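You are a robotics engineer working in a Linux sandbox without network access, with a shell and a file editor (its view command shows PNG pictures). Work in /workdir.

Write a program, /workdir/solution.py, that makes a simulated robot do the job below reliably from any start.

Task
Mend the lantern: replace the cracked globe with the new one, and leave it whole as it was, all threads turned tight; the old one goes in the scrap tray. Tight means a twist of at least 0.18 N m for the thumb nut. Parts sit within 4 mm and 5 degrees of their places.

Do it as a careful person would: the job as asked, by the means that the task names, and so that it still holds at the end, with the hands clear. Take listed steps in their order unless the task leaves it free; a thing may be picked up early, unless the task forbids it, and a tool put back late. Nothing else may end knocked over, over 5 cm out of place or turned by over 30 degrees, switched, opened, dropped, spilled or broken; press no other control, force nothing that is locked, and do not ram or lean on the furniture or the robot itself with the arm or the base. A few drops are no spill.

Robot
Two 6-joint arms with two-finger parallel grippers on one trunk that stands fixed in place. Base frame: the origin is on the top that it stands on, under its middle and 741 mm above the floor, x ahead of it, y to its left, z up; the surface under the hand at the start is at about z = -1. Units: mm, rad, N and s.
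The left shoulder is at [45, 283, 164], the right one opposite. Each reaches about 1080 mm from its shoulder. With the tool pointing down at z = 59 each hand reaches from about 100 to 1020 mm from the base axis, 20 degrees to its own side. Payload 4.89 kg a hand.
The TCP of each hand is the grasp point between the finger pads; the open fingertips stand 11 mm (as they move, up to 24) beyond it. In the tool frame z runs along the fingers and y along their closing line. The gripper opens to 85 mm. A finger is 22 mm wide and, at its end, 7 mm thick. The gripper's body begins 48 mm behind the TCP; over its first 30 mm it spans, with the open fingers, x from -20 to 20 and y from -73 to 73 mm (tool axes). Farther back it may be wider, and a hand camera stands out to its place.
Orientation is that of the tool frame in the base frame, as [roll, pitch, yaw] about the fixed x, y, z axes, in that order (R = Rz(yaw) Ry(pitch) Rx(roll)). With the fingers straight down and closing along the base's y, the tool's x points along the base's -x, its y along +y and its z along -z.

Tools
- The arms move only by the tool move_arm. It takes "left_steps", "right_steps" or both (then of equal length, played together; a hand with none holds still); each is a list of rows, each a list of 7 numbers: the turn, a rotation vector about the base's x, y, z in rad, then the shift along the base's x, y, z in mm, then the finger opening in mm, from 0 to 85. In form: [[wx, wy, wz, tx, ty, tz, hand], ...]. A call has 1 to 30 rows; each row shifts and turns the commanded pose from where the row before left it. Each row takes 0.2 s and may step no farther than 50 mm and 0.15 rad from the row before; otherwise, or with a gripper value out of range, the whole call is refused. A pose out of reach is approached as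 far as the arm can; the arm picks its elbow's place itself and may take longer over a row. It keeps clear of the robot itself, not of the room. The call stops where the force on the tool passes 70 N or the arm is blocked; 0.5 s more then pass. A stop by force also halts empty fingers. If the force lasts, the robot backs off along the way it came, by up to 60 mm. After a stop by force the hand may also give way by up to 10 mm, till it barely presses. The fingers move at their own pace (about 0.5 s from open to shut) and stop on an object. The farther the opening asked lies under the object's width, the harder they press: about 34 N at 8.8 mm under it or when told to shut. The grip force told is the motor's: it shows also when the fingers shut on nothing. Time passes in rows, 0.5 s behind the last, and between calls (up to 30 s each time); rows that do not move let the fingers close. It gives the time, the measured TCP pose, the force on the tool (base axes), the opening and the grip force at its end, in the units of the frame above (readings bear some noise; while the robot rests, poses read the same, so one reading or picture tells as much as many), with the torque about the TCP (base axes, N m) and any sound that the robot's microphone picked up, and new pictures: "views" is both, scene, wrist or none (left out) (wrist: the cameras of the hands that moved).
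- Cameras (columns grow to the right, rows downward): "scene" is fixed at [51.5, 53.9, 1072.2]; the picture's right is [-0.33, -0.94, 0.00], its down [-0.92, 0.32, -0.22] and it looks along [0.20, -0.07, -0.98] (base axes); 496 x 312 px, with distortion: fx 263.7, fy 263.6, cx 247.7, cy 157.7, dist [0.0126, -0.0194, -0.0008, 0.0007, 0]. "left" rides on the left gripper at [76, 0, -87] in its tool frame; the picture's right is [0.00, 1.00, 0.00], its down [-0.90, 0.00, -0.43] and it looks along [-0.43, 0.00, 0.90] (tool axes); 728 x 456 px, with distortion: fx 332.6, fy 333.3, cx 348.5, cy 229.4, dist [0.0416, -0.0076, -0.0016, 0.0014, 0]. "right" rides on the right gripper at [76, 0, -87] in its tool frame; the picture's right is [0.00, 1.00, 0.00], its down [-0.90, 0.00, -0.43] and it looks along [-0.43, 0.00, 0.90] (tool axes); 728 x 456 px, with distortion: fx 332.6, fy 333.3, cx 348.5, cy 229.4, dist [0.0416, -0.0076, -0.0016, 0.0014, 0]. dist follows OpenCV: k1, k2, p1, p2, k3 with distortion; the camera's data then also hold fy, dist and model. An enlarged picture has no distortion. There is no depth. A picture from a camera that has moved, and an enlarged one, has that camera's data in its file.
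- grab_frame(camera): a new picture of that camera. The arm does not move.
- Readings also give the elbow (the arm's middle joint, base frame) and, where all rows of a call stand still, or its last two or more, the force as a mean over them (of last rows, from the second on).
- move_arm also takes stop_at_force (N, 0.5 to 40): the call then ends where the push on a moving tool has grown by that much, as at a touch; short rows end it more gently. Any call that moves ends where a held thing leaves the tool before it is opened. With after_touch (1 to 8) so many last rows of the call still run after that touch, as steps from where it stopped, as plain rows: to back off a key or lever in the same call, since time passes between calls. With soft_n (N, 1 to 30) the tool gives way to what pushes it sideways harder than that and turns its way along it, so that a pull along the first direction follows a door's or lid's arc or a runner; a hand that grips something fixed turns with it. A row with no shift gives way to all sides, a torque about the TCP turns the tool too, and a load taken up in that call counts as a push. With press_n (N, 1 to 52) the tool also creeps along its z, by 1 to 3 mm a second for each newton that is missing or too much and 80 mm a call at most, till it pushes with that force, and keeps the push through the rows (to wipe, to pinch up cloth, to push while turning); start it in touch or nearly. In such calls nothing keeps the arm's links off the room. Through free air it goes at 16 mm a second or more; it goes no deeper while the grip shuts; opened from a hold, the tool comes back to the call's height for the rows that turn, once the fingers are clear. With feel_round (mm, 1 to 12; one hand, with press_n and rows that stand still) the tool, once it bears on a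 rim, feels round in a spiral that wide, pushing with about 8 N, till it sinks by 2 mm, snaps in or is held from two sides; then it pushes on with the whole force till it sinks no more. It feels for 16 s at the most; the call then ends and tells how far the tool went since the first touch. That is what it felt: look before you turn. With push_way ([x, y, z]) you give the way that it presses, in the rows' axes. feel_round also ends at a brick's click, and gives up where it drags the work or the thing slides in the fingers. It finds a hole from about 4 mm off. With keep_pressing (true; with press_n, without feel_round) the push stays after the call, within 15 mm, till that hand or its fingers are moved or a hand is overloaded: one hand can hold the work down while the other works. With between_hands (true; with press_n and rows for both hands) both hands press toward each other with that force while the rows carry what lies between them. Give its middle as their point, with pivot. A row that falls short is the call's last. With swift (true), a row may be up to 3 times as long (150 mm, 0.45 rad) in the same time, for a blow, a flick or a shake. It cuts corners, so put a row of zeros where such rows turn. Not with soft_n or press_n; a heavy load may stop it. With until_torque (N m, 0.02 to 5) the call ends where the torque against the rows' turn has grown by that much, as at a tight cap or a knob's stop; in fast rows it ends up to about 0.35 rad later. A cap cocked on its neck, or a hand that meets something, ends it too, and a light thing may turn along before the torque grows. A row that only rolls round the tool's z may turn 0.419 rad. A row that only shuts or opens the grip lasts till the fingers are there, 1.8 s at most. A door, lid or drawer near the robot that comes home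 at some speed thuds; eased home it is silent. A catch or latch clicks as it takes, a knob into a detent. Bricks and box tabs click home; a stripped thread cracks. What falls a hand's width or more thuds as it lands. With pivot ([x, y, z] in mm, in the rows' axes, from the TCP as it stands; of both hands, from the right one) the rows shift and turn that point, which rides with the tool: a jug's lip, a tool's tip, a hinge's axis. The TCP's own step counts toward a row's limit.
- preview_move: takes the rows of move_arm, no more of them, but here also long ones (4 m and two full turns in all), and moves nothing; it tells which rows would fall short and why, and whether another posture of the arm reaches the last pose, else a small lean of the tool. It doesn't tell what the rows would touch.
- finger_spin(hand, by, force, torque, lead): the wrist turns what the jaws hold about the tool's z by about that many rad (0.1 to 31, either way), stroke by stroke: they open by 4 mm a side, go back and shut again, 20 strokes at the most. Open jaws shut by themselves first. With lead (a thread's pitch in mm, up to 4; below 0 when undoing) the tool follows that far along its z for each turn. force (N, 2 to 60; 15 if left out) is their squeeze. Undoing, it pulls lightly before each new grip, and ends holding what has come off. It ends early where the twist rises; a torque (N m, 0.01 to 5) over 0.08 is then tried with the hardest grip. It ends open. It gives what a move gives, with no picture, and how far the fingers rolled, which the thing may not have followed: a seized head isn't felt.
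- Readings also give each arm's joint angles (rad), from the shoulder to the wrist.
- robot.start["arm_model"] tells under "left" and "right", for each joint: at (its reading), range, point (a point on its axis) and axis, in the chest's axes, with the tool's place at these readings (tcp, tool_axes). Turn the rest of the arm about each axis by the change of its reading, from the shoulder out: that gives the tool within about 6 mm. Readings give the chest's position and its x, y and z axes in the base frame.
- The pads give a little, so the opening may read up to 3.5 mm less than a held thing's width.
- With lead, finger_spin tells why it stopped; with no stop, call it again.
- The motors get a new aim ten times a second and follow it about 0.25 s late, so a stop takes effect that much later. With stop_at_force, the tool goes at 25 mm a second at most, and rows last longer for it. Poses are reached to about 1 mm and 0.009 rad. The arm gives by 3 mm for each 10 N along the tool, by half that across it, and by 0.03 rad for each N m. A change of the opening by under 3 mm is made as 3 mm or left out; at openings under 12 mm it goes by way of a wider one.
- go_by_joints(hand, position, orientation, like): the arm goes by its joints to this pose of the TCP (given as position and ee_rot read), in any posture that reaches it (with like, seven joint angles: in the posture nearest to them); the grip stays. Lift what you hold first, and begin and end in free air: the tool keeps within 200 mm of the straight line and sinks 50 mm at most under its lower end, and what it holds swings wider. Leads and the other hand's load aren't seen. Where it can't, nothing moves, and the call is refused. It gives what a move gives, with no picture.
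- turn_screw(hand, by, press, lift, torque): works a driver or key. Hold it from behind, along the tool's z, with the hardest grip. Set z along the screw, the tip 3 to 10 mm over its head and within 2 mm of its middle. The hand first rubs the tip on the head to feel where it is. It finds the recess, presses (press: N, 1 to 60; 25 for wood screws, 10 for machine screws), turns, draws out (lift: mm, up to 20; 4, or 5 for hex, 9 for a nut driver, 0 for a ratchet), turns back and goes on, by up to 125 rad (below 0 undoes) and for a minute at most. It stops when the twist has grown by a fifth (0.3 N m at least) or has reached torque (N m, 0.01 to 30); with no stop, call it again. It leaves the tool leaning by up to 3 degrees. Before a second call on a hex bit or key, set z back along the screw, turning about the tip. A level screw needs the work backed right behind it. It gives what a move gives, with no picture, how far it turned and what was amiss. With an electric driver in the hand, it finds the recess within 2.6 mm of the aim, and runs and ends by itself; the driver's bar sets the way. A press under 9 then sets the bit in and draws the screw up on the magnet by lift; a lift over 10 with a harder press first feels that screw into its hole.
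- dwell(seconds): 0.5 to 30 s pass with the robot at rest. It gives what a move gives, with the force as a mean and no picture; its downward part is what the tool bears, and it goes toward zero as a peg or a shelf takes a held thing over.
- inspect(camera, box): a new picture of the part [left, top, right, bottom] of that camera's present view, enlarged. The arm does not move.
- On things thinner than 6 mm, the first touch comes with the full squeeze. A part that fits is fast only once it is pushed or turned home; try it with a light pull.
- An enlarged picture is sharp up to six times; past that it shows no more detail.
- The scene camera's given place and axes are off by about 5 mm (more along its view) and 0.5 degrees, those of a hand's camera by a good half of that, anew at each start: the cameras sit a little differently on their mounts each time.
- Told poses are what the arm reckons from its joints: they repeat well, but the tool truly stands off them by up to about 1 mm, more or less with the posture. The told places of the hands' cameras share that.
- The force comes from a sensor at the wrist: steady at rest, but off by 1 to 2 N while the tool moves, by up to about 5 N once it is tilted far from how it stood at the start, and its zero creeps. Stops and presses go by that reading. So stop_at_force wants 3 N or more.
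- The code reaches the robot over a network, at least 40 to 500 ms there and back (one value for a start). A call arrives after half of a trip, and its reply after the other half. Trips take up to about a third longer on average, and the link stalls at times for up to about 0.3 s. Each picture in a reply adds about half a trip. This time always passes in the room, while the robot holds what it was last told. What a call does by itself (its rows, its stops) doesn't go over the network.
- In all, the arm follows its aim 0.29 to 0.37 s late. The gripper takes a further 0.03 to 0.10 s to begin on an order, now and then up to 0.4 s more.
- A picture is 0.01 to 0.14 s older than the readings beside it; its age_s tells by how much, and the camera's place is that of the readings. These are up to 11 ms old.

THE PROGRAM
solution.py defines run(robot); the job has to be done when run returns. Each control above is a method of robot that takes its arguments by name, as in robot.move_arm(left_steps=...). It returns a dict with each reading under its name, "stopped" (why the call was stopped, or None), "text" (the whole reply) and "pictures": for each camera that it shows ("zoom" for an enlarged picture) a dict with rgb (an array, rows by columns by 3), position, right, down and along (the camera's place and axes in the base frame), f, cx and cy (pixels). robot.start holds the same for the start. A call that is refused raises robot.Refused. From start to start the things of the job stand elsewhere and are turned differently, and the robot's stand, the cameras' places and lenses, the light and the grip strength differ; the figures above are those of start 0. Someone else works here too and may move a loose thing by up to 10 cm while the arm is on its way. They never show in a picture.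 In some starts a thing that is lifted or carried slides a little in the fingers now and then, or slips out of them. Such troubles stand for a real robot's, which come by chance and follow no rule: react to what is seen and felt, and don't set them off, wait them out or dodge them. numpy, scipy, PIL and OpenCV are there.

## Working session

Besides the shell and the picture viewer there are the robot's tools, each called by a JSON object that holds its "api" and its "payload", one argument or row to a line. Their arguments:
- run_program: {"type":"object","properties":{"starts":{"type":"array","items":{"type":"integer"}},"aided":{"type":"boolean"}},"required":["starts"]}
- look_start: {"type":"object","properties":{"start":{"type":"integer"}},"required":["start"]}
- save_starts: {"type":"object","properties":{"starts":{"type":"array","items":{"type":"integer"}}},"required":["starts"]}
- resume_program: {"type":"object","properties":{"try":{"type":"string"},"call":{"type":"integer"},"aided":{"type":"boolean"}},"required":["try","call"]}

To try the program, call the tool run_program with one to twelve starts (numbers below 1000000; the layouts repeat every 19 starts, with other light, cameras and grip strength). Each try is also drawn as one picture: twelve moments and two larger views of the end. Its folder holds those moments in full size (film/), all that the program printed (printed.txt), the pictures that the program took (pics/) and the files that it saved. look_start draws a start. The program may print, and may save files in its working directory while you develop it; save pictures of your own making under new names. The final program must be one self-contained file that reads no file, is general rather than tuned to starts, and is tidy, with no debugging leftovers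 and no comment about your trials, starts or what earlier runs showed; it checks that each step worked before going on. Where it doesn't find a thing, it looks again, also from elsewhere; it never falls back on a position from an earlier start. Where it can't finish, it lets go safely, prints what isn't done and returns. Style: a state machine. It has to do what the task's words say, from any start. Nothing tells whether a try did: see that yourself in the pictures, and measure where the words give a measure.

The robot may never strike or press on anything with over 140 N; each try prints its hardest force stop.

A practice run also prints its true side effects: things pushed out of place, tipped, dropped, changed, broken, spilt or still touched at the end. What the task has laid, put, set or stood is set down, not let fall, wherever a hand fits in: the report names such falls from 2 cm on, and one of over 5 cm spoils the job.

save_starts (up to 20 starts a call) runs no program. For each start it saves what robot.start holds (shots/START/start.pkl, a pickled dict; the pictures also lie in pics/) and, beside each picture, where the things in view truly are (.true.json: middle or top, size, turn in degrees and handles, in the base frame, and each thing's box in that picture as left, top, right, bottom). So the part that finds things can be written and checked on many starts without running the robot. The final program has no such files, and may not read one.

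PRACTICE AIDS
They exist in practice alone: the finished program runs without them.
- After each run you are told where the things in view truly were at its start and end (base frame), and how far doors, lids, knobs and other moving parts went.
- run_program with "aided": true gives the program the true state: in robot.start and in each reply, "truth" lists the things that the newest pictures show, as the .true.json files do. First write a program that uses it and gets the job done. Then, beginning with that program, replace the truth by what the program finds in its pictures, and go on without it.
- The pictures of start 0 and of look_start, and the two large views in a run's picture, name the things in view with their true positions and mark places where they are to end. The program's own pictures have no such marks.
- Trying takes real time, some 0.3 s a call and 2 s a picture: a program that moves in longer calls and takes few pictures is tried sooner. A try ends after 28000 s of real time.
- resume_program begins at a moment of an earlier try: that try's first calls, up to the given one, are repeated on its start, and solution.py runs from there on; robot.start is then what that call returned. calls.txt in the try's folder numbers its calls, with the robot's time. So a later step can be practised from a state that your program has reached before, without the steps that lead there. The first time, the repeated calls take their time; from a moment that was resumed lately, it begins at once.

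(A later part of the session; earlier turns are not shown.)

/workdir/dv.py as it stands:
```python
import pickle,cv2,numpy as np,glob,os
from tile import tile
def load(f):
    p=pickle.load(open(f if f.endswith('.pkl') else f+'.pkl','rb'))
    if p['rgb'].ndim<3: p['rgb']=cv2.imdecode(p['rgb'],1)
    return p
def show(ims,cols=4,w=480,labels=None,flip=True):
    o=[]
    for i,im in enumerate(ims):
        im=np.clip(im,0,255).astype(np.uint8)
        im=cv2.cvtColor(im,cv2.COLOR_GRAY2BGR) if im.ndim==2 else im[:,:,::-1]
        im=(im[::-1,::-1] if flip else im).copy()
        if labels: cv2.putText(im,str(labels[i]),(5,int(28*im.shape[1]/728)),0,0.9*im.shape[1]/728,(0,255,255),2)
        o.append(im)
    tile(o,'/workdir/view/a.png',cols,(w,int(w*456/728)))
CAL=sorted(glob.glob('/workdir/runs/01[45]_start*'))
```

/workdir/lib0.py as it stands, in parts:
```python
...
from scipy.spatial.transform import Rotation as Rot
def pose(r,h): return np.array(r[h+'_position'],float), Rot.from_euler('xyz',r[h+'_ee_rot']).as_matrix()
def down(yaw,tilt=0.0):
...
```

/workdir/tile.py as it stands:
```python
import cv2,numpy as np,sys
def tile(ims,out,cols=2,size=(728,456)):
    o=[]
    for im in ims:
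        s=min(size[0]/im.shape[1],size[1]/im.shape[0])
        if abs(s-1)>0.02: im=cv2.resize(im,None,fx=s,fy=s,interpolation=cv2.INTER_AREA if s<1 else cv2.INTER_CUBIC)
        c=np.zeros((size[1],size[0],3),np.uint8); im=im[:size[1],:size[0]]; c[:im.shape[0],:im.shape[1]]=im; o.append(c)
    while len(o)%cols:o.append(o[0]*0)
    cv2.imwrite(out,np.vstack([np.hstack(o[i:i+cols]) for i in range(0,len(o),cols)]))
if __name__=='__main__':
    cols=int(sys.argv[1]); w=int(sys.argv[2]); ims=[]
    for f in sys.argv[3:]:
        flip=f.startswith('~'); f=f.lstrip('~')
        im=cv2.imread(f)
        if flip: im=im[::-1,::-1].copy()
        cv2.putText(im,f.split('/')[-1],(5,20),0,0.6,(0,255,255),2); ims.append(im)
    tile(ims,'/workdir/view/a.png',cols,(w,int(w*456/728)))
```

View /workdir/view/a.png

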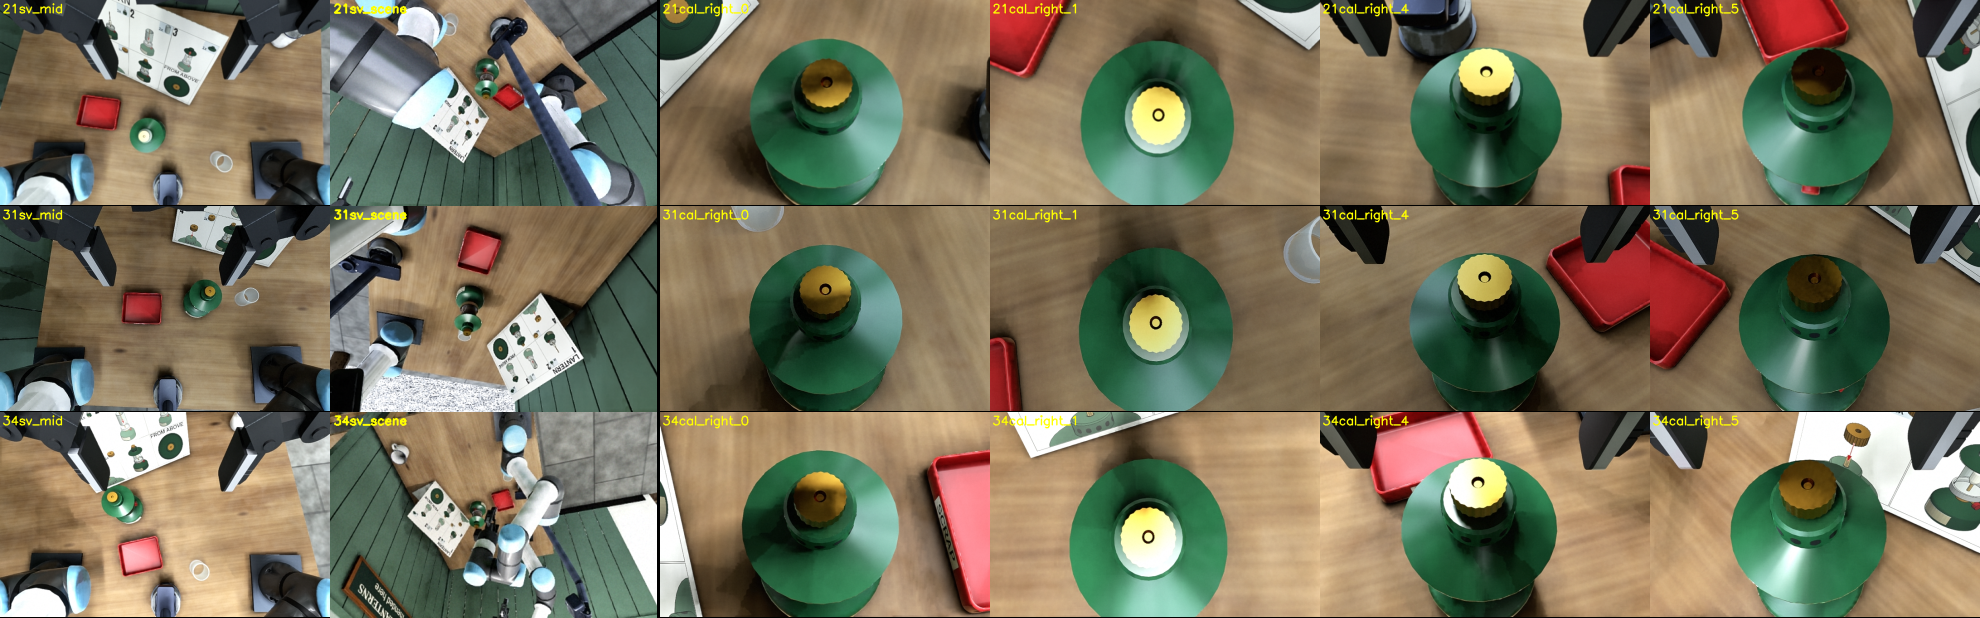

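```bash
mkdir -p /workdir/dev && cd /workdir && cat > vis.py <<'E'
import cv2
import numpy as np
from scipy.spatial.transform import Rotation

def tip_reach(gap):
    return np.interp(gap, [28, 42, 57, 70, 85], [24, 22.4, 19.8, 16.5, 11])

def ramp(value, low, high):
    return np.clip((value - low) / (high - low), 0, 1)

class View:
    def __init__(self, picture, tcp, tool, gap, mount):
        self.rgb = picture["rgb"].astype(np.float32)
        self.tcp, self.tool = tcp, tool
        self.lens = np.array([[picture["f"], 0, picture["cx"]], [0, picture.get("fy", picture["f"]), picture["cy"]], [0, 0, 1]])
        self.told = np.array(picture["position"]), np.array([picture[k] for k in ("right", "down", "along")])
        self.correct(mount)
        self.valid = np.ones(self.rgb.shape[:2], np.float32)
        y, z = gap / 2, tip_reach(gap)
        for half, outline in ((12, [(y - 1, z + 1), (y + 8, z + 1), (y + 8, z - 40), (y - 1, z - 40)]),
                              (16, [(y + 5, z - 14), (y + 15, z - 14), (y + 36, z - 52), (y + 36, z - 70), (y - 25, z - 70), (y, z - 38)])):
            for side in (-1, 1):
                corners = np.array([(x, side * b, c) for x in (-half, half) for b, c in outline])
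                hull = cv2.convexHull(self.project(tcp + corners @ tool.T).astype(np.int32))
                cv2.fillConvexPoly(self.valid, hull, 0)

    def correct(self, mount):
        self.origin = self.told[0] + self.tool @ mount[:3]
        self.matrix = self.lens @ self.told[1] @ Rotation.from_rotvec(-self.tool @ mount[3:]).as_matrix()

    def project(self, points):
        h = (np.asarray(points) - self.origin) @ self.matrix.T
        return h[..., :2] / np.maximum(h[..., 2:], 1)

    def on_plane(self, pixel, z):
        ray = np.linalg.solve(self.matrix, [*pixel, 1])
        return self.origin + ray * (z - self.origin[2]) / ray[2]

    def plan(self, image, centre, half, step):
        """image laid on the level plane through centre; rows along x, columns along y."""
        corner = np.asarray(centre) - [half * step, half * step, 0] - self.origin
        warp = self.matrix @ np.column_stack([(0, step, 0), (step, 0, 0), corner])
        pixels = step * self.lens[0, 0] / np.linalg.norm(centre - self.origin)
        if pixels > 1:
            image = cv2.GaussianBlur(image, (0, 0), 0.4 * pixels)
        return cv2.warpPerspective(image, warp, (2 * half + 1,) * 2, flags=cv2.INTER_LINEAR | cv2.WARP_INVERSE_MAP)

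def edges(rgb, valid):
    smooth = cv2.GaussianBlur(np.log(rgb + 25), (0, 0), 0.9)
    gx, gy = np.gradient(smooth, axis=(0, 1))
    field = ((gx + 1j * gy) ** 2).mean(axis=2)
    power = np.abs(field).astype(np.float32)
    angle = np.angle(field) / 2
    rows, cols = np.indices(power.shape, np.float32)
    crest = cv2.erode(valid, np.ones((3, 3))) > 0.9
    for way in (-1, 1):
        crest &= power >= cv2.remap(power, cols + way * np.sin(angle), rows + way * np.cos(angle), cv2.INTER_LINEAR)
    return crest * field / (power + 0.012 ** 2)

def colour(rgb, name):
    r, g, b = np.moveaxis(np.log(rgb + 8), -1, 0)
    if name == "green":
        return ramp(g - r, 0.05, 0.25) * ramp(g - b, -0.1, 0.05)
    if name == "red":
        return ramp(r - g - (g - b), 0.25, 0.45) * ramp(r - g, 0.2, 0.4)
    if name == "brass":
        return ramp(g - b - (r - g), 0.1, 0.3) * ramp(r - g, -0.1, 0)
    if name == "white":
        return ramp(np.abs(r - b), 0.3, 0.15) * ramp(g, 4.7, 5.0)
    if name == "glass":
        return ramp(np.abs(r - b), 0.42, 0.25) * ramp(g, 4.3, 4.7)
    return ramp(r - b, 0.25, 0.35) * ramp(np.abs(r - 2 * g + b), 0.3, 0.2)

def score_map(view, shape, centre, reach, step, parts=False):
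    n = int(reach / step)
    rings, patches = shape
    def spread(radius, height):
        k = int(radius / step) + 4
        at = np.asarray(centre) + [0, 0, height]
        i, j = np.mgrid[-k:k + 1, -k:k + 1]
        rgb, valid = (view.plan(image, at, n + k, step) for image in (view.rgb, view.valid))
        return rgb, valid, (i + 1j * j) * step, (slice(k, -k),) * 2
    def apply(image, kernel):
        return cv2.filter2D(image.astype(np.float32), -1, kernel.astype(np.float32))
    out = []
    for radii, height in rings:
        rgb, valid, offset, inner = spread(max(radii), height)
        field = edges(rgb, valid)
        width = max(0.3, 0.9 * step)
        kernel = sum(np.exp(-0.5 * ((np.abs(offset) - r) / width) ** 2) * step / (2 * np.pi * r) for r in radii) / len(radii)
        kernel = kernel * np.exp(2j * np.angle(offset))
        out.append((apply(field.real, kernel.real) + apply(field.imag, kernel.imag))[inner])
    col = []
    for name, near, far, height in patches:
        rgb, valid, offset, inner = spread(far, height)
        kernel = (np.abs(offset) >= near) & (np.abs(offset) <= far)
        kernel = kernel / kernel.sum()
        col.append((apply(colour(rgb, name) * valid, kernel) / (apply(valid, kernel) + 0.02))[inner])
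    if parts: return out, col
    s = np.mean(out, axis=0)
    for c in col: s = s * (0.3 + 0.7 * ramp(c, 0.05, 0.5))
    return s

def peak(scores, centre, step):
    i, j = np.unravel_index(np.argmax(scores[1:-1, 1:-1]), np.subtract(scores.shape, 2))
    around = scores[i:i + 3, j:j + 3]
    fine = [np.clip((c - a) / max(4 * b - 2 * a - 2 * c, 1e-6), -1, 1) for a, b, c in (around[:, 1], around[1])]
    shift = (np.array([i + 1, j + 1]) + fine - len(scores) // 2) * step
    return np.asarray(centre) + [*shift, 0], float(around[1, 1])
E
cat >> dv.py <<'E'
from lib0 import pose
def view(f,V,mount=np.zeros(6),h=None):
    p=load(f)
    if h is None:
        h=min(('left','right'),key=lambda h:np.linalg.norm(p['position']-p['read'][h+'_position']))
    v=V(p,*pose(p['read'],h),p['read'][h+'_finger_gap'],mount); v.truth=p['truth']; v.hand=h
    return v
def xy(v,n):
    t=v.truth[n]; return np.array(t.get('centre',t.get('top'))[:2])
E
cat > dev/t1.py <<'E'
import sys; sys.path.insert(0,'/workdir')
from dv import *; from vis import *
import time
from scipy.ndimage import maximum_filter
LAN=([((50,),155),((14,),205),((50,),155)],[('green',25,48,160)])
GLO=([((28.5,25.5),75),((28.5,25.5),75),((28.5,25.5),0)],[('glass',25,29,75)])
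C=np.array([300,0,-5.])
for d in CAL:
    vs=[view(d+'/'+n,View) for n in('sv_left','sv_right','sv_mid')]
    o=d[-2:]
    for sh,n in((LAN,'hire lantern'),(GLO,'new globe')):
        t=time.time(); T=xy(view(d+'/cal_left_6',View),n)
        ms=[score_map(v,sh,C,500,2) for v in vs]
        ms.append(np.mean([maximum_filter(m,5) for m in ms],0))
        g=(np.indices(ms[0].shape).transpose(1,2,0)-250)*2+C[:2]; near=np.linalg.norm(g-T,axis=2)
        zone=(g[...,0]>0)&(g[...,0]<600)
        o+=' | '+' '.join('%.2f/%.2f'%(m[near<10].max(),m[(near>25)&zone].max()) for m in ms)+' '+str(g[(near>25)&zone][ms[3][(near>25)&zone].argmax()])
    print(o,'%.1fs'%(time.time()-t))
v=[view(CAL[0]+'/sv_mid',View)]
import pickle
ims=[v[0].rgb*0.6+100*(1-v[0].valid)[...,None]*[1,0,0]]
for n,gap in(('007_start11/hood_held',42),('008_start11/ng_over',57),('007_start11/nut_held',28)):
    p=pickle.load(open('/workdir/runs/'+n+'.pkl','rb'))
    A=np.array([p['right'],p['down'],p['along']]); M=np.array([[0,1,0],[-.903,0,-.43],[-.43,0,.903]]); R=A.T@M
    w=View(p,p['position']-R@[76,0,-86],R,gap,np.zeros(6)); ims.append(w.rgb*0.9+100*(1-w.valid)[...,None]*[1,0,0])
show(ims,2,600)
E
python3 dev/t1.py
```

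```text
19 | 0.89/0.36 0.91/0.38 0.69/0.17 0.83/0.16 [180.  80.] | 0.66/0.23 0.78/0.27 0.73/0.48 0.72/0.27 [166.  26.] 0.5s
20 | 0.21/0.24 0.30/0.43 0.90/0.41 0.45/0.16 [ 534. -136.] | 0.65/0.23 0.75/0.30 0.75/0.25 0.72/0.13 [390. -90.] 0.5s
21 | 0.89/0.33 0.67/0.37 0.75/0.23 0.77/0.14 [182.   0.] | 0.60/0.32 0.32/0.33 0.67/0.40 0.53/0.22 [188.  72.] 0.5s
22 | 0.81/0.37 0.79/0.32 0.89/0.40 0.83/0.15 [152.   0.] | 0.44/0.29 0.36/0.25 0.72/0.38 0.51/0.24 [156. -64.] 0.4s
23 | 0.83/0.42 0.81/0.40 0.94/0.18 0.86/0.15 [236.  20.] | 0.67/0.31 0.70/0.25 0.62/0.28 0.67/0.20 [284. -46.] 0.5s
24 | 0.62/0.29 0.98/0.32 0.89/0.17 0.74/0.17 [194. -32.] | 0.47/0.37 0.70/0.25 0.61/0.39 0.57/0.20 [196. -88.] 0.5s
25 | 0.85/0.33 0.94/0.28 0.93/0.20 0.91/0.13 [132. -24.] | 0.69/0.28 0.69/0.32 0.75/0.39 0.71/0.22 [ 130. -108.] 0.5s
26 | 0.93/0.32 0.76/0.38 0.82/0.22 0.84/0.15 [182. 138.] | 0.65/0.31 0.75/0.23 0.66/0.27 0.69/0.17 [ 190. -210.] 0.4s
27 | 0.65/0.37 0.86/0.32 0.89/0.33 0.70/0.15 [258. -70.] | 0.68/0.28 0.69/0.27 0.70/0.27 0.64/0.20 [ 382. -342.] 0.5s
28 | 0.94/0.34 0.90/0.40 0.66/0.26 0.83/0.15 [ 458. -200.] | 0.36/0.25 0.25/0.22 0.69/0.52 0.43/0.27 [170. -12.] 0.4s
29 | 0.32/0.27 0.24/0.45 0.91/0.24 0.49/0.16 [ 408. -212.] | 0.70/0.29 0.83/0.28 0.77/0.27 0.77/0.18 [326. -68.] 0.4s
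30 | 0.91/0.31 0.70/0.34 0.83/0.43 0.76/0.20 [258.  98.] | 0.66/0.27 0.50/0.26 0.66/0.34 0.58/0.21 [274. 146.] 0.5s
31 | 0.75/0.38 0.70/0.45 0.83/0.20 0.76/0.16 [288. -58.] | 0.64/0.25 0.77/0.29 0.63/0.25 0.68/0.20 [ 292. -124.] 0.4s
32 | 0.63/0.37 0.72/0.40 0.77/0.20 0.71/0.14 [ 522. -214.] | 0.68/0.25 0.59/0.31 0.69/0.36 0.66/0.23 [264.  54.] 0.5s
33 | 0.79/0.40 0.81/0.36 0.72/0.21 0.75/0.15 [220.  46.] | 0.69/0.30 0.63/0.25 0.61/0.50 0.64/0.26 [258. -24.] 0.5s
34 | 0.88/0.26 0.75/0.34 0.74/0.50 0.79/0.18 [508. -24.] | 0.61/0.27 0.76/0.27 0.69/0.27 0.69/0.20 [112. -92.] 0.4s
35 | 0.46/0.26 0.31/0.34 0.77/0.21 0.52/0.15 [344. -62.] | 0.63/0.25 0.59/0.22 0.66/0.25 0.63/0.16 [ 158. -168.] 0.4s
36 | 0.00/0.15 0.12/0.49 0.71/0.44 0.28/0.19 [ 486. -158.] | 0.76/0.30 0.58/0.26 0.74/0.23 0.69/0.14 [386. -64.] 0.5s
37 | 0.76/0.30 0.92/0.34 0.85/0.27 0.85/0.15 [244. -72.] | 0.57/0.29 0.75/0.23 0.55/0.29 0.62/0.20 [ 256. -124.] 0.4s
```

View /workdir/view/a.png

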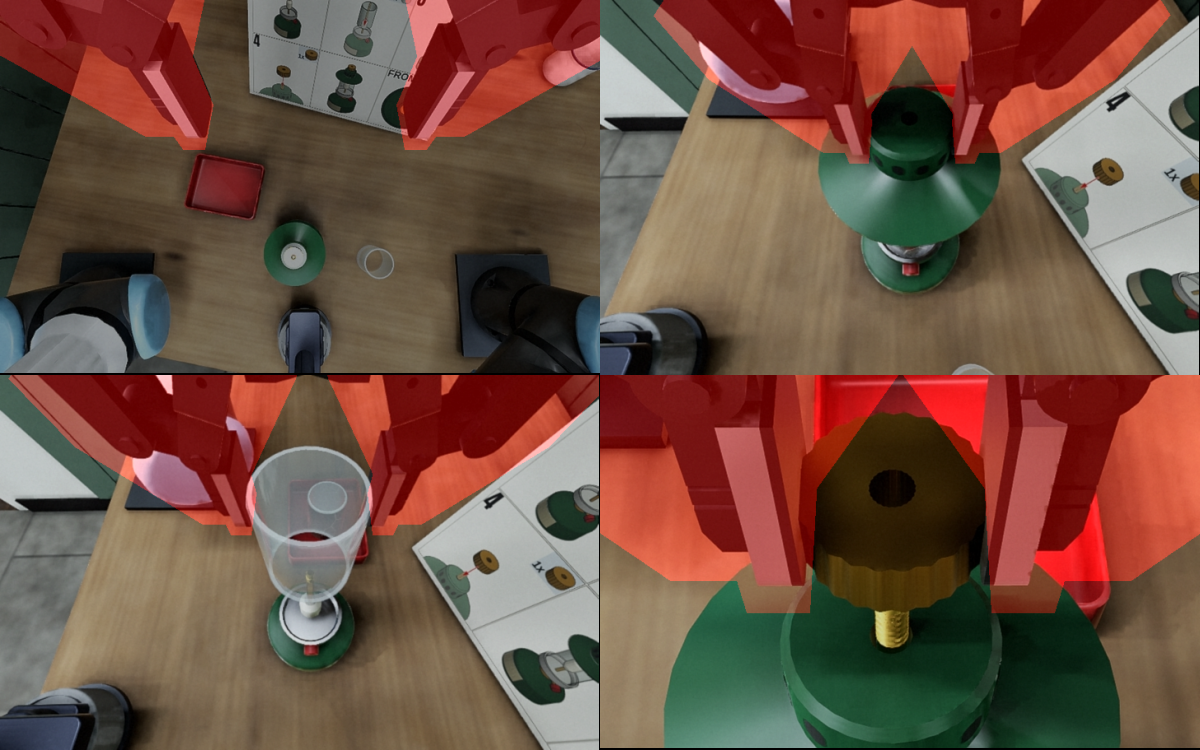

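```bash
cd /workdir && python3 - <<'E'
s=open('vis.py').read()
s=s.replace("""((12, [(y - 1, z + 1), (y + 8, z + 1), (y + 8, z - 40), (y - 1, z - 40)]),
                              (16, [(y + 5, z - 14), (y + 15, z - 14), (y + 36, z - 52), (y + 36, z - 70), (y - 25, z - 70), (y, z - 38)]))""",
"""((12, [(y - 0.5, z), (y + 8, z), (y + 8, z - 40), (y - 0.5, z - 40)]),
                              (14, [(y + 12, z - 20), (y + 32, z - 52), (y + 32, -60), (12, -60), (y + 4, z - 38)]))""")
s+='''
def locate(view, shape, centre, reach):
    for step in (1.0, 0.3):
        centre, score = peak(score_map(view, shape, centre, reach, step), centre, step)
        reach = 2
    return centre, score
'''
open('vis.py','w').write(s)
E
cat > dev/t2.py <<'E'
import sys; sys.path.insert(0,'/workdir')
from dv import *; from vis import *
from scipy.optimize import least_squares
np.set_printoptions(precision=2,suppress=True,linewidth=200)
LAN=([((49.8,),155),((13.7,),205)],[('green',25,48,160)])
F=[(49.8,155),(13.7,205),(3.3,205)]
O={}
for d in CAL:
  for h in('right','left'):
    z0=pickle.load(open(d+'/touch_%s.pkl'%h,'rb'))[2][2]-228.7
    obs=[]
    for i in range(7):
        v=view(d+'/cal_%s_%d'%(h,i),View)
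        L=np.r_[xy(v,'hire lantern'),z0]
        c,s=peak(score_map(v,LAN,L,15,1),L,1)
        for k,(r,z) in enumerate(F):
            q,s2=peak(score_map(v,([((r,),z)],[]),c,2.5,0.3),c,0.3)
            obs.append((v,v.project(q+[0,0,z]),z0+z,k,i,s2))
        v.rgb=v.valid=None
    O[d[-2:],h]=(obs,L)
pickle.dump(O,open('dev/obs.pkl','wb'))
E
cat > dev/t3.py <<'E'
import sys; sys.path.insert(0,'/workdir')
from dv import *; from vis import *
from scipy.optimize import least_squares
np.set_printoptions(precision=2,suppress=True,linewidth=200)
O=pickle.load(open('dev/obs.pkl','rb')); R=[];S=[];X=[]
for key,(obs,L) in O.items():
    def res(x,all=False):
        o=[]
        for v,px,z,k,i,s in obs:
            v.correct(np.r_[x[:3],x[3:6]/1000]); o.append((v.tool.T@(v.on_plane(px,z)-[*x[6:],z]))[:2])
        if all: return np.array(o)
        return np.r_[np.ravel(o)/0.2,x[:3]/3,x[3:6]/5]
    x=least_squares(res,np.r_[np.zeros(6),L[:2]],loss='soft_l1').x; r=res(x,1); R.append(r); S.append([o[5] for o in obs]); X.append(np.r_[x[:6],x[6:]-L[:2]])
    if int(key[0])<25: print(key,x[:6],x[6:]-L[:2],'rms %.2f max %.2f'%(r.std(),abs(r).max()))
R=np.array(R).reshape(-1,7,6);S=np.array(S).reshape(-1,7,3)
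print(np.c_[R.mean(0),R.std(0),S.mean(0),S.min(0)]); X=np.array(X); print(X[::2].mean(0),X[::2].std(0),'\n',X[1::2].mean(0),X[1::2].std(0),abs(X).max(0))
E
time python3 dev/t2.py; python3 dev/t3.py
```

```text
('19', 'right') [ 0.06  1.11 -0.62  1.04 10.69 -4.79] [-0.11  0.56] rms 0.20 max 0.68
('19', 'left') [-1.79  0.01 -3.02  3.43 10.59  0.48] [0.41 1.  ] rms 0.23 max 0.90
('20', 'right') [-1.01  1.21 -2.12  1.17  2.98  2.36] [-0.08 -0.36] rms 0.19 max 0.65
('20', 'left') [-0.44 -4.02  1.82 -4.88  6.04  2.95] [ 0.74 -0.35] rms 0.52 max 1.13
('21', 'right') [ 1.4   1.98 -4.1   1.51 -4.12 -1.65] [ 0.44 -0.27] rms 0.39 max 1.42
('21', 'left') [-0.56  0.41  2.37  1.55  2.07  6.22] [ 0.35 -0.3 ] rms 0.63 max 1.59
('22', 'right') [ 3.31 -1.3  -3.52 -1.55  1.91 -2.09] [-0.02 -0.43] rms 0.31 max 0.88
('22', 'left') [-0.7   1.08 -1.28 -4.42  2.87 -2.15] [ 0.06 -0.57] rms 0.20 max 0.72
('23', 'right') [ 1.36 -1.95 -2.66  2.2   3.93 -1.89] [0.07 0.03] rms 0.17 max 0.60
('23', 'left') [-6.27  2.03  1.62  8.4   5.94  1.7 ] [ 0.05 -0.  ] rms 0.29 max 0.65
('24', 'right') [-0.87 -0.19  0.15  5.74  6.36  0.86] [-0.13 -0.25] rms 0.32 max 0.77
('24', 'left') [-2.19  3.24  1.17  2.33  2.47 -0.42] [-1.56 -0.43] rms 0.38 max 1.34
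[[-0.24  0.01  0.26 -0.08  0.21  0.02  0.47  0.32  0.38  0.25  0.22  0.12  0.56  0.52  0.9   0.27  0.34  0.71]
 [ 0.06 -0.16 -0.11  0.04  0.02  0.02  0.44  0.51  0.29  0.26  0.11  0.11  0.54  0.54  0.83  0.27  0.34  0.66]
 [-0.23 -0.11  0.08  0.13  0.18 -0.01  0.37  0.44  0.31  0.26  0.17  0.16  0.57  0.54  0.92  0.27  0.32  0.67]
 [ 0.03  0.14 -0.02 -0.08  0.01 -0.01  0.3   0.44  0.17  0.3   0.14  0.16  0.55  0.55  0.84  0.26  0.31  0.63]
 [-0.21  0.12  0.03  0.01  0.05 -0.01  0.68  0.63  0.4   0.27  0.23  0.15  0.49  0.55  0.73  0.18  0.3   0.5 ]
 [-0.19  0.08 -0.04  0.04 -0.02 -0.01  0.68  0.72  0.32  0.28  0.23  0.17  0.5   0.56  0.77  0.2   0.29  0.54]
 [-0.39 -0.11 -0.19 -0.04  0.13  0.01  0.84  0.7   0.34  0.23  0.25  0.12  0.5   0.54  0.85  0.2   0.27  0.61]]
[ 0.14  0.23 -0.84 -0.65  1.54 -1.06 -0.05  0.01] [2.09 1.84 2.4  3.95 5.32 2.78 0.45 0.3 ] 
 [-0.56  0.2  -0.01  0.29  2.62  0.67 -0.1  -0.04] [2.17 2.15 3.21 4.48 4.04 2.5  0.58 0.47] [ 6.27  4.39  8.66  8.4  12.37  6.22  1.56  1.  ]
real	0m18.290s
user	0m16.850s
sys	0m2.208s
```

```bash
cd /workdir && python3 - <<'E'
s=open('vis.py').read()
s=s[:s.index('def locate')]
s=s.replace("from scipy.spatial","from scipy.optimize import least_squares\nfrom scipy.spatial")
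s+='''
def fit(view, shape, centre, slack, detail=False):
    step = 0.25
    rays, radius, height, ring = [], [], [], []
    for radii, level in shape[0]:
        at = centre + [0, 0, level]
        half = int((max(radii) + 3) / step)
        field = edges(*(view.plan(image, at, half, step) for image in (view.rgb, view.valid)))
        i, j = np.nonzero(np.abs(field) > 0.3)
        offset = (i - half + 1j * (j - half)) * step
        radial = np.cos(np.angle(field[i, j]) - 2 * np.angle(offset)) > 0.5
        for r in radii:
            kept = offset[radial & (np.abs(np.abs(offset) - r) < 2.5)]
            rays += list(np.c_[kept.real, kept.imag, 0 * kept.real] + at - view.origin)
            ring += [len(radius)] * len(kept)
            radius.append(r)
            height.append(level)
    if len(rays) < 20:
        return centre, 0.0
    rays, ring = np.array(rays), np.array(ring)
    radius, height = np.array(radius), np.array(height)
    def spokes(c):
        hits = view.origin + rays * ((c[2] + height[ring] - view.origin[2]) / rays[:, 2])[:, None]
        return hits[:, 0] - c[0] + 1j * (hits[:, 1] - c[1])
    def misses(c):
        return np.abs(spokes(c)) - radius[ring]
    best = np.array(centre, float)
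    for width in (1.5, 1.0, 0.7, 0.5, 0.4, 0.4):
        weight = np.exp(-0.25 * (misses(best) / width) ** 2) / np.sqrt(radius[ring])
        best = best + least_squares(lambda d: np.r_[weight * misses(best + d), (best[2] + d[2] - centre[2]) * 0.5 / slack], np.zeros(3), method="lm").x
    sector = (np.angle(spokes(best)) % (2 * np.pi) * 5.7).astype(int)
    close = np.abs(misses(best)) < 0.6
    if detail: return best, [len(set(sector[close & (ring == k)])) / 36 for k in range(len(radius))], [np.median(misses(best)[close & (ring == k)]) for k in range(len(radius))]
    return best, len(set(zip(ring[close], sector[close]))) / (36 * len(radius))
'''
open('vis.py','w').write(s)
E
cat > dev/t2.py <<'E'
import sys; sys.path.insert(0,'/workdir')
from dv import *; from vis import *
LAN=([((49.8,),155),((13.7,3.3),205)],[('green',25,48,160)])
O={}
for d in CAL:
  for h in('right','left'):
    z0=pickle.load(open(d+'/touch_%s.pkl'%h,'rb'))[2][2]-228.7
    obs=[]
    for i in range(7):
        v=view(d+'/cal_%s_%d'%(h,i),View)
        L=np.r_[xy(v,'hire lantern'),z0]
        c,s=peak(score_map(v,LAN,L,15,1),L,1)
        for k,(r,z) in enumerate(LAN[0]):
            q,s2=fit(v,([(r,z)],[]),c,20)
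            q=q+[0,0,z]
            obs.append((v,q,z0+z,k,i,s2))
        v.rgb=v.valid=None
    O[d[-2:],h]=(obs,L)
pickle.dump(O,open('dev/obs.pkl','wb'))
E
cat > dev/t3.py <<'E'
import sys; sys.path.insert(0,'/workdir')
from dv import *; from vis import *
np.set_printoptions(precision=2,suppress=True,linewidth=200)
O=pickle.load(open('dev/obs.pkl','rb')); R=[];S=[];X=[]
for key,(obs,L) in O.items():
    def res(x,all=False):
        o=[]
        for v,q,z,k,i,s in obs:
            v.correct(np.zeros(6)); px=v.project(q); dist=np.linalg.norm(q-v.origin)
            v.correct(np.r_[x[:3],x[3:6]/1000]); P=np.array([*x[6:],z])
            o.append([*(v.tool.T@(v.on_plane(px,z)-P))[:2],(dist/np.linalg.norm(P-v.origin)-1)*(49.8,13.7)[k]])
        if all: return np.array(o)
        return np.r_[np.ravel(o)/0.15,x[:3]/3,x[3:6]/5]
    x=least_squares(res,np.r_[np.zeros(6),L[:2]],loss='soft_l1').x; r=res(x,1); R.append(r); S.append([o[5] for o in obs]); X.append(np.r_[x[:6],x[6:]-L[:2]])
    if int(key[0])<22: print(key,x[:6],x[6:]-L[:2],'rms %.2f max %.2f'%(r.std(),abs(r).max()))
R=np.array(R).reshape(-1,7,6);S=np.array(S).reshape(-1,7,2)
print(np.c_[R.mean(0),R.std(0),S.mean(0),S.min(0)],abs(R).max()); X=np.array(X); print(X[::2].mean(0),X[::2].std(0),'\n',X[1::2].mean(0),X[1::2].std(0),abs(X).max(0))
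E
time python3 dev/t2.py; python3 dev/t3.py
```

```text
('19', 'right') [-0.83  1.05  0.56  0.84 13.27 -4.79] [-0.18  0.53] rms 0.24 max 0.65
('19', 'left') [-3.03 -0.   -2.12  3.45 15.24  0.45] [0.4 1. ] rms 0.21 max 0.82
('20', 'right') [-1.95  1.2  -1.17  1.12  6.15  2.45] [-0.07 -0.37] rms 0.20 max 0.68
('20', 'left') [-1.52 -4.    3.17 -5.04  9.67  2.28] [ 0.61 -0.35] rms 0.22 max 0.64
('21', 'right') [ 0.03  1.83 -2.91  0.93  0.84 -2.32] [ 0.45 -0.31] rms 0.19 max 0.53
('21', 'left') [-1.79  0.22  3.9   0.64  5.51  5.14] [ 0.36 -0.25] rms 0.22 max 0.54
[[ 0.05 -0.   -0.08  0.3   0.02 -0.29  0.19  0.08  0.05  0.13  0.08  0.05  1.    1.    1.    0.96]
 [ 0.01  0.   -0.1  -0.34  0.01 -0.27  0.15  0.13  0.05  0.18  0.06  0.05  0.91  1.    0.83  0.96]
 [ 0.07 -0.   -0.05  0.26 -0.01 -0.27  0.14  0.09  0.05  0.14  0.07  0.05  1.    1.    1.    0.96]
 [-0.02  0.   -0.1  -0.33 -0.01 -0.24  0.13  0.1   0.04  0.16  0.06  0.03  0.92  1.    0.83  0.96]
 [-0.46  0.06 -0.05  0.19 -0.   -0.18  0.43  0.28  0.4   0.18  0.15  0.08  0.98  0.98  0.64  0.92]
 [-0.4  -0.05 -0.04  0.17  0.01 -0.14  0.42  0.27  0.39  0.15  0.18  0.04  0.98  0.98  0.61  0.92]
 [-0.47 -0.01 -0.04  0.26 -0.   -0.16  0.45  0.15  0.32  0.24  0.12  0.09  0.98  0.99  0.72  0.88]] 2.027866145940698
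[-1.17  0.25  0.47 -0.62  5.77 -0.77 -0.06  0.02] [1.88 1.85 2.39 3.28 3.92 2.71 0.46 0.31] 
 [-1.59  0.19  0.97  0.32  5.96  0.37 -0.13 -0.04] [1.7  2.09 2.91 4.05 3.5  3.14 0.66 0.47] [ 6.28  4.3   6.58  8.24 15.24  7.05  1.91  1.  ]
real	0m14.196s
user	0m13.783s
sys	0m1.169s
```

```bash
cd /workdir && cat > dev/t2.py <<'E'
import sys; sys.path.insert(0,'/workdir')
from dv import *; from vis import *
LAN=([((49.8,),155),((13.9,),205),((3.3,),205)],[('green',25,48,160)])
O={}
for d in CAL:
  for h in('right','left'):
    z0=pickle.load(open(d+'/touch_%s.pkl'%h,'rb'))[2][2]-228.7
    obs=[]
    for i in range(7):
        v=view(d+'/cal_%s_%d'%(h,i),View)
        L=np.r_[xy(v,'hire lantern'),z0]
        c,s=peak(score_map(v,LAN,L,16,2),L,2)
        for k,(r,z) in enumerate(LAN[0]):
            sh=([(r,z)],[])
            q=c if k<2 else q-[0,0,z]
            if k<2:
                for _ in range(2): q,s2=fit(v,sh,q,30)
            else: q,s2=fit(v,sh,q,0.3)
            q=q+[0,0,z]
            obs.append((v,q,z0+z,k,i,s2))
        v.rgb=v.valid=None
    O[d[-2:],h]=(obs,L)
pickle.dump(O,open('dev/obs.pkl','wb'))
E
cat > dev/t3.py <<'E'
import sys; sys.path.insert(0,'/workdir')
from dv import *; from vis import *
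np.set_printoptions(precision=2,suppress=True,linewidth=200)
O=pickle.load(open('dev/obs.pkl','rb'))
def solve(dz,keys=None):
  R=[];S=[];X=[]
  for key,(obs,L) in list(O.items())[:keys]:
    for o in obs: o[0].correct(np.zeros(6))
    ray=np.array([o[0].tool.T@(o[1]-o[0].origin) for o in obs]); T=np.array([o[0].tool for o in obs]); org=np.array([o[0].origin for o in obs])
    z=np.array([o[2]+dz[o[3]] for o in obs]); rr=np.array([(49.8,13.9,0)[o[3]] for o in obs])
    def res(x,all=False):
        d=np.einsum('nji,nj->ni',T,np.c_[0*z+x[6],0*z+x[7],z]-org)-x[:3]
        r=Rotation.from_rotvec(x[3:6]/1000).apply(ray); k=d[:,2]/r[:,2]
        o=np.c_[(r*k[:,None]-d)[:,:2],(1/k-1)*rr]
        if all: return o
        return np.r_[np.ravel(o*[1,1,0])/0.15,x[:3]/3,x[3:6]/5]
    x=least_squares(res,np.r_[np.zeros(6),L[:2]],loss='soft_l1').x; r=res(x,1); R.append(r); S.append([o[5] for o in obs]); X.append(np.r_[x[:6],x[6:]-L[:2]])
  return np.array(R).reshape(-1,7,9),np.array(S).reshape(-1,7,3),np.array(X)
for a in(0,0.5,1,1.5,2):
    R,S,X=solve((a,0,0)); print(a,np.sqrt((R.reshape(-1,3)[:,:2]**2).mean()),X.mean(0))
R,S,X=solve((1,0,0))
print(np.c_[R.mean(0),R.std(0),S.min(0)],abs(R).max()); print(X.std(0))
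E
python3 dev/t2.py; python3 dev/t3.py; python3 -c "
from dv import *
show([load(CAL[15]+'/cal_right_5')['rgb'],load('runs/007_start11/bare')['rgb'],load('runs/008_start11/ng_on')['rgb'],load('runs/003_start11/side')['rgb']],2,728)"
```

```text
0 0.47255166930089465 [-0.29  0.21 -0.35 -0.23  2.3  -0.2  -0.08 -0.01]
0.5 0.4614174439746878 [-0.08  0.21 -0.43 -0.22  1.35 -0.2  -0.08 -0.01]
1 0.4572270662450961 [ 0.13  0.21 -0.52 -0.22  0.4  -0.2  -0.09 -0.01]
1.5 0.45928831906644 [ 0.34  0.21 -0.64 -0.22 -0.53 -0.21 -0.09 -0.01]
2 0.4666200566383395 [ 0.53  0.21 -0.77 -0.21 -1.44 -0.21 -0.09 -0.01]
[[-0.06 -0.01 -0.2   0.08  0.01 -0.25  0.04  0.02  0.    0.18  0.1   0.08  0.11  0.08  0.06  0.1   0.09  0.    1.    0.94  0.89]
 [ 0.11 -0.   -0.15 -0.01 -0.   -0.21 -0.02  0.02  0.    0.12  0.15  0.06  0.08  0.06  0.06  0.09  0.07  0.    0.83  0.92  1.  ]
 [-0.02  0.01 -0.17  0.1   0.01 -0.25 -0.    0.03  0.    0.14  0.12  0.09  0.26  0.19  0.22  0.11  0.24  0.    1.    1.    0.86]
 [ 0.05  0.01 -0.15 -0.02 -0.01 -0.18 -0.02 -0.02  0.    0.12  0.12  0.07  0.08  0.07  0.05  0.09  0.07  0.    0.83  1.    0.97]
 [ 0.28  0.07 -0.31  0.47  0.1  -0.29  0.52  0.12  0.    1.65  0.37  0.46  1.34  0.39  0.36  1.45  0.46  0.    0.94  0.94  0.44]
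 [-0.12 -0.05 -0.31  0.04 -0.03 -0.16 -0.05 -0.    0.    0.4   0.19  0.35  0.17  0.25  0.14  0.15  0.16  0.    0.92  0.94  0.83]
 [-0.2  -0.05 -0.28  0.08 -0.03 -0.17  0.1  -0.    0.    0.24  0.09  0.19  0.2   0.11  0.08  0.23  0.12  0.    0.92  0.97  0.92]] 7.802778295136875
[2.01 2.01 2.84 3.8  3.62 3.   0.56 0.41]
```

View /workdir/view/a.png

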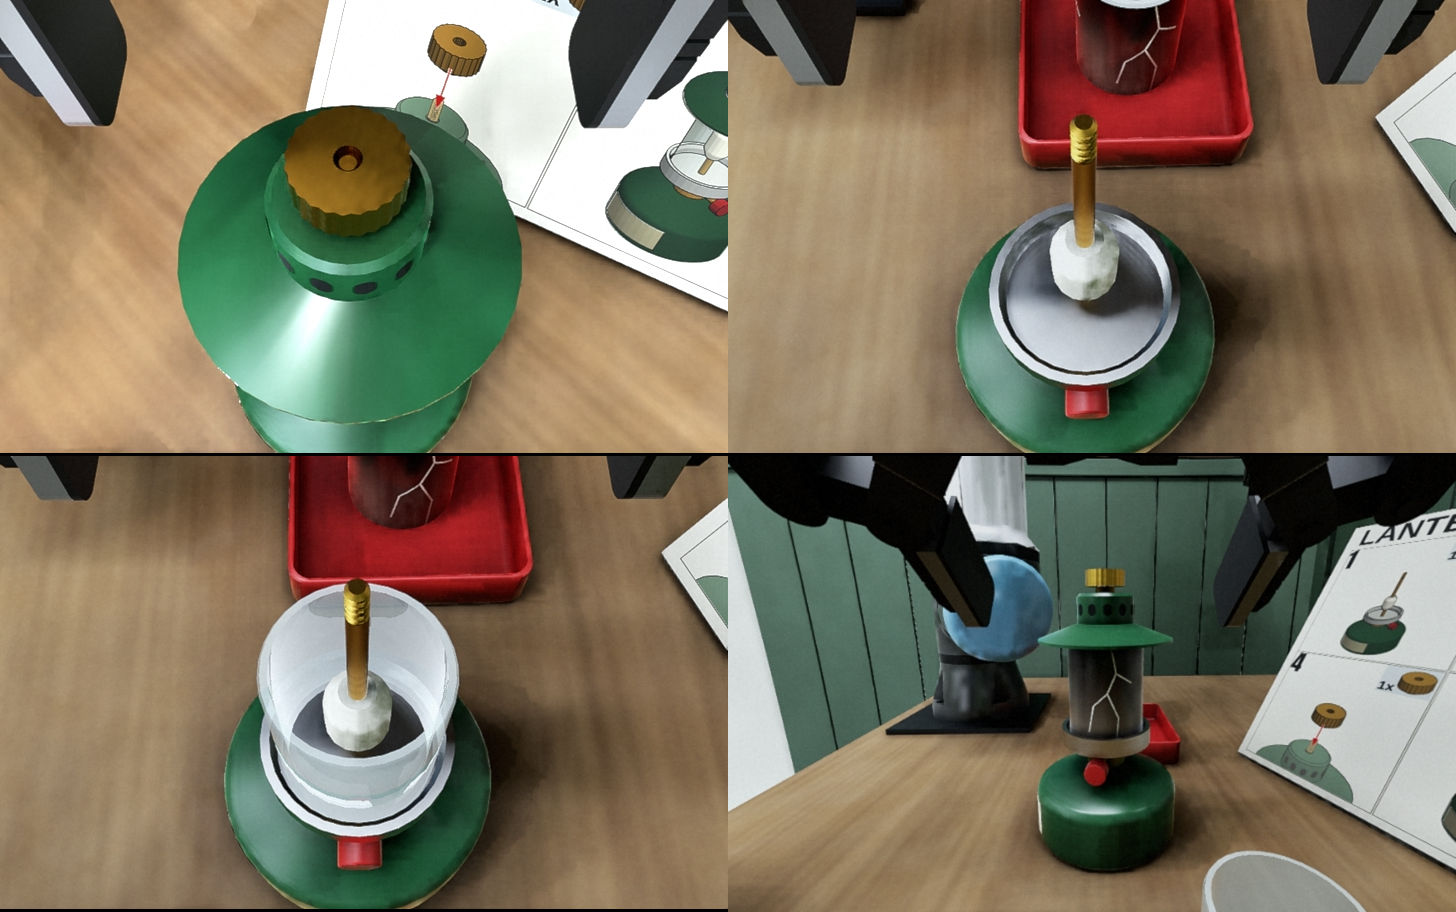

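```bash
cd /workdir && cat >> vis.py <<'E'

def find_panel(views, panel, centre, reach):
    name, width, length, slope, height = panel
    u, v = (a.ravel() for a in np.meshgrid(np.linspace(-1, 1, 7), np.linspace(-1, 1, 7)))
    rim = np.maximum(np.abs(u), np.abs(v)) == 1
    along = np.r_[u * (length / 2 - 8), u[rim] * (length / 2 + 12)]
    across = np.r_[v * (width / 2 - 8), v[rim] * (width / 2 + 12)]
    weight = np.r_[np.full(len(u), 1 / len(u)), np.full(rim.sum(), -1 / rim.sum())]
    flat, z = along * np.cos(slope) + 1j * across, centre[2] + height + along * np.sin(slope)
    masks = [np.pad(cv2.GaussianBlur(colour(view.rgb, name) * view.valid, (0, 0), 2), 1) for view in views]
    best = np.array([*centre[:2], 0.0])
    for span, step, turn, notch in ((reach, 16, np.pi / 2, 0.1), (16, 2, 0.12, 0.02)):
        shifts = np.arange(-span, span + 1, step)
        places = (best[0] + shifts[:, None] + 1j * (best[1] + shifts)).ravel()
        found = []
        for yaw in best[2] + np.arange(-turn, turn, notch):
            xy = places[:, None] + flat * np.exp(1j * yaw)
            points = np.stack(np.broadcast_arrays(xy.real, xy.imag, z), axis=-1)
            scores = 0
            for view, mask in zip(views, masks):
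                col, row = np.clip(view.project(points) + 1.5, 0, np.array(mask.shape[::-1]) - 1).astype(int).T
                scores = scores + weight @ mask[row, col] / len(views)
            place = places[scores.argmax()]
            found.append((scores.max(), place.real, place.imag, yaw))
        score, *best = max(found)
    return np.array(best), score
E
cat > dev/t4.py <<'E'
import sys; sys.path.insert(0,'/workdir')
from dv import *; from vis import *
np.set_printoptions(precision=2,suppress=True,linewidth=200)
C=np.array([350,0,-5.])
VS=[[view(d+'/'+n,View) for n in('sv_left','sv_right','sv_mid')] for d in CAL]
for sl in(52,56,60,64,68):
    s=np.radians(sl); o=[]
    for vs in VS:
        t=vs[2].truth['lantern leaflet']; p,sc=find_panel(vs,('white',420,263/np.sin(s),s,133),np.r_[t['centre'][:2],-5],60)
        d=(p[0]-t['centre'][0]+1j*(p[1]-t['centre'][1]))*np.exp(-1j*np.radians(t['yaw']+90)); o.append((sc,d.real,d.imag,np.degrees(p[2])-90-t['yaw']))
    print(sl,np.mean(o,0),np.std(o,0))
import time
for vs in VS:
    t0=time.time()
    t=vs[2].truth['lantern leaflet']; p,sc=find_panel(vs,('white',420,300,1.07,133),C,450)
    d=(p[0]-t['centre'][0]+1j*(p[1]-t['centre'][1]))*np.exp(-1j*np.radians(t['yaw']+90))
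    t2=vs[2].truth['scrap tray inside']; p2,sc2=find_panel(vs,('red',150,120,0,22),C,450)
    print(np.array((sc,d.real,d.imag,np.degrees(p[2])-90-t['yaw'])),np.r_[sc2,p2[:2]-t2['top'][:2],(np.degrees(p2[2])-t2['yaw'])%180-90],round(time.time()-t0,1))
ims=[]
for i in(0,1,12,15):
    v=VS[i][2 if i!=1 else 1]; c=lambda n:colour(v.rgb,n)[...,None]
    ims+=[v.rgb,c('wood')*[90,60,0]+c('red')*[255,0,0]+c('green')*[0,200,0]+c('white')*[200,200,255]+c('brass')*[255,255,0]]
show(ims,4,440)
E
python3 dev/t4.py
```

```text
Traceback (most recent call last):
  File "/workdir/dev/t4.py", line 9, in <module>
    t=vs[2].truth['lantern leaflet']; p,sc=find_panel(vs,('white',420,263/np.sin(s),s,133),np.r_[t['centre'][:2],-5],60)
      ~~~~~~~~~~~^^^^^^^^^^^^^^^^^^^
KeyError: 'lantern leaflet'
```

View /workdir/view/a.png

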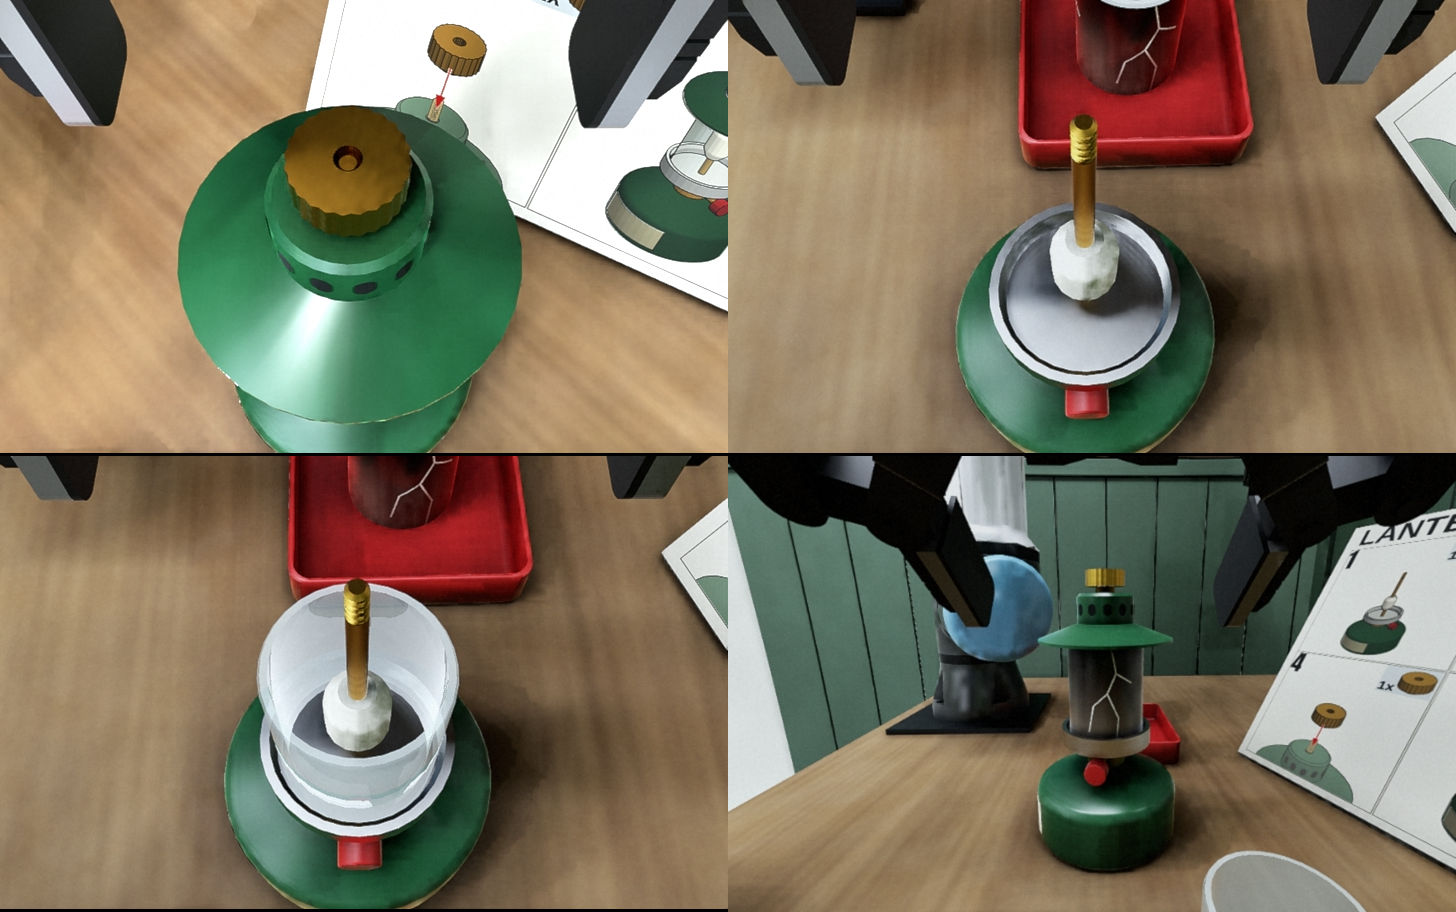

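```bash
cd /workdir && python3 - <<'E'
import json,glob,pickle
from dv import *
LT={}
for s in range(19):
    T={}
    for f in glob.glob(f'shots/{s}/pics/*.true.json'):
        for x in json.load(open(f)): T[x['name']]=x
    T.update(load(CAL[s]+'/cal_left_6')['truth']); LT[s]=T
pickle.dump(LT,open('dev/layouts.pkl','wb'))
E
echo "LT=pickle.load(open('/workdir/dev/layouts.pkl','rb'))" >> dv.py
sed -i "s/^for sl in/for i,vs in enumerate(VS): vs[2].truth=LT[i]\nfor sl in/" dev/t4.py; python3 dev/t4.py
```

```text
Traceback (most recent call last):
  File "<stdin>", line 7, in <module>
TypeError: string indices must be integers, not 'str'
Traceback (most recent call last):
  File "/workdir/dev/t4.py", line 2, in <module>
    from dv import *; from vis import *
    ^^^^^^^^^^^^^^^^
  File "/workdir/dv.py", line 26, in <module>
    LT=pickle.load(open('/workdir/dev/layouts.pkl','rb'))
                   ~~~~^^^^^^^^^^^^^^^^^^^^^^^^^^^^^^^^^
FileNotFoundError: [Errno 2] No such file or directory: '/workdir/dev/layouts.pkl'
```

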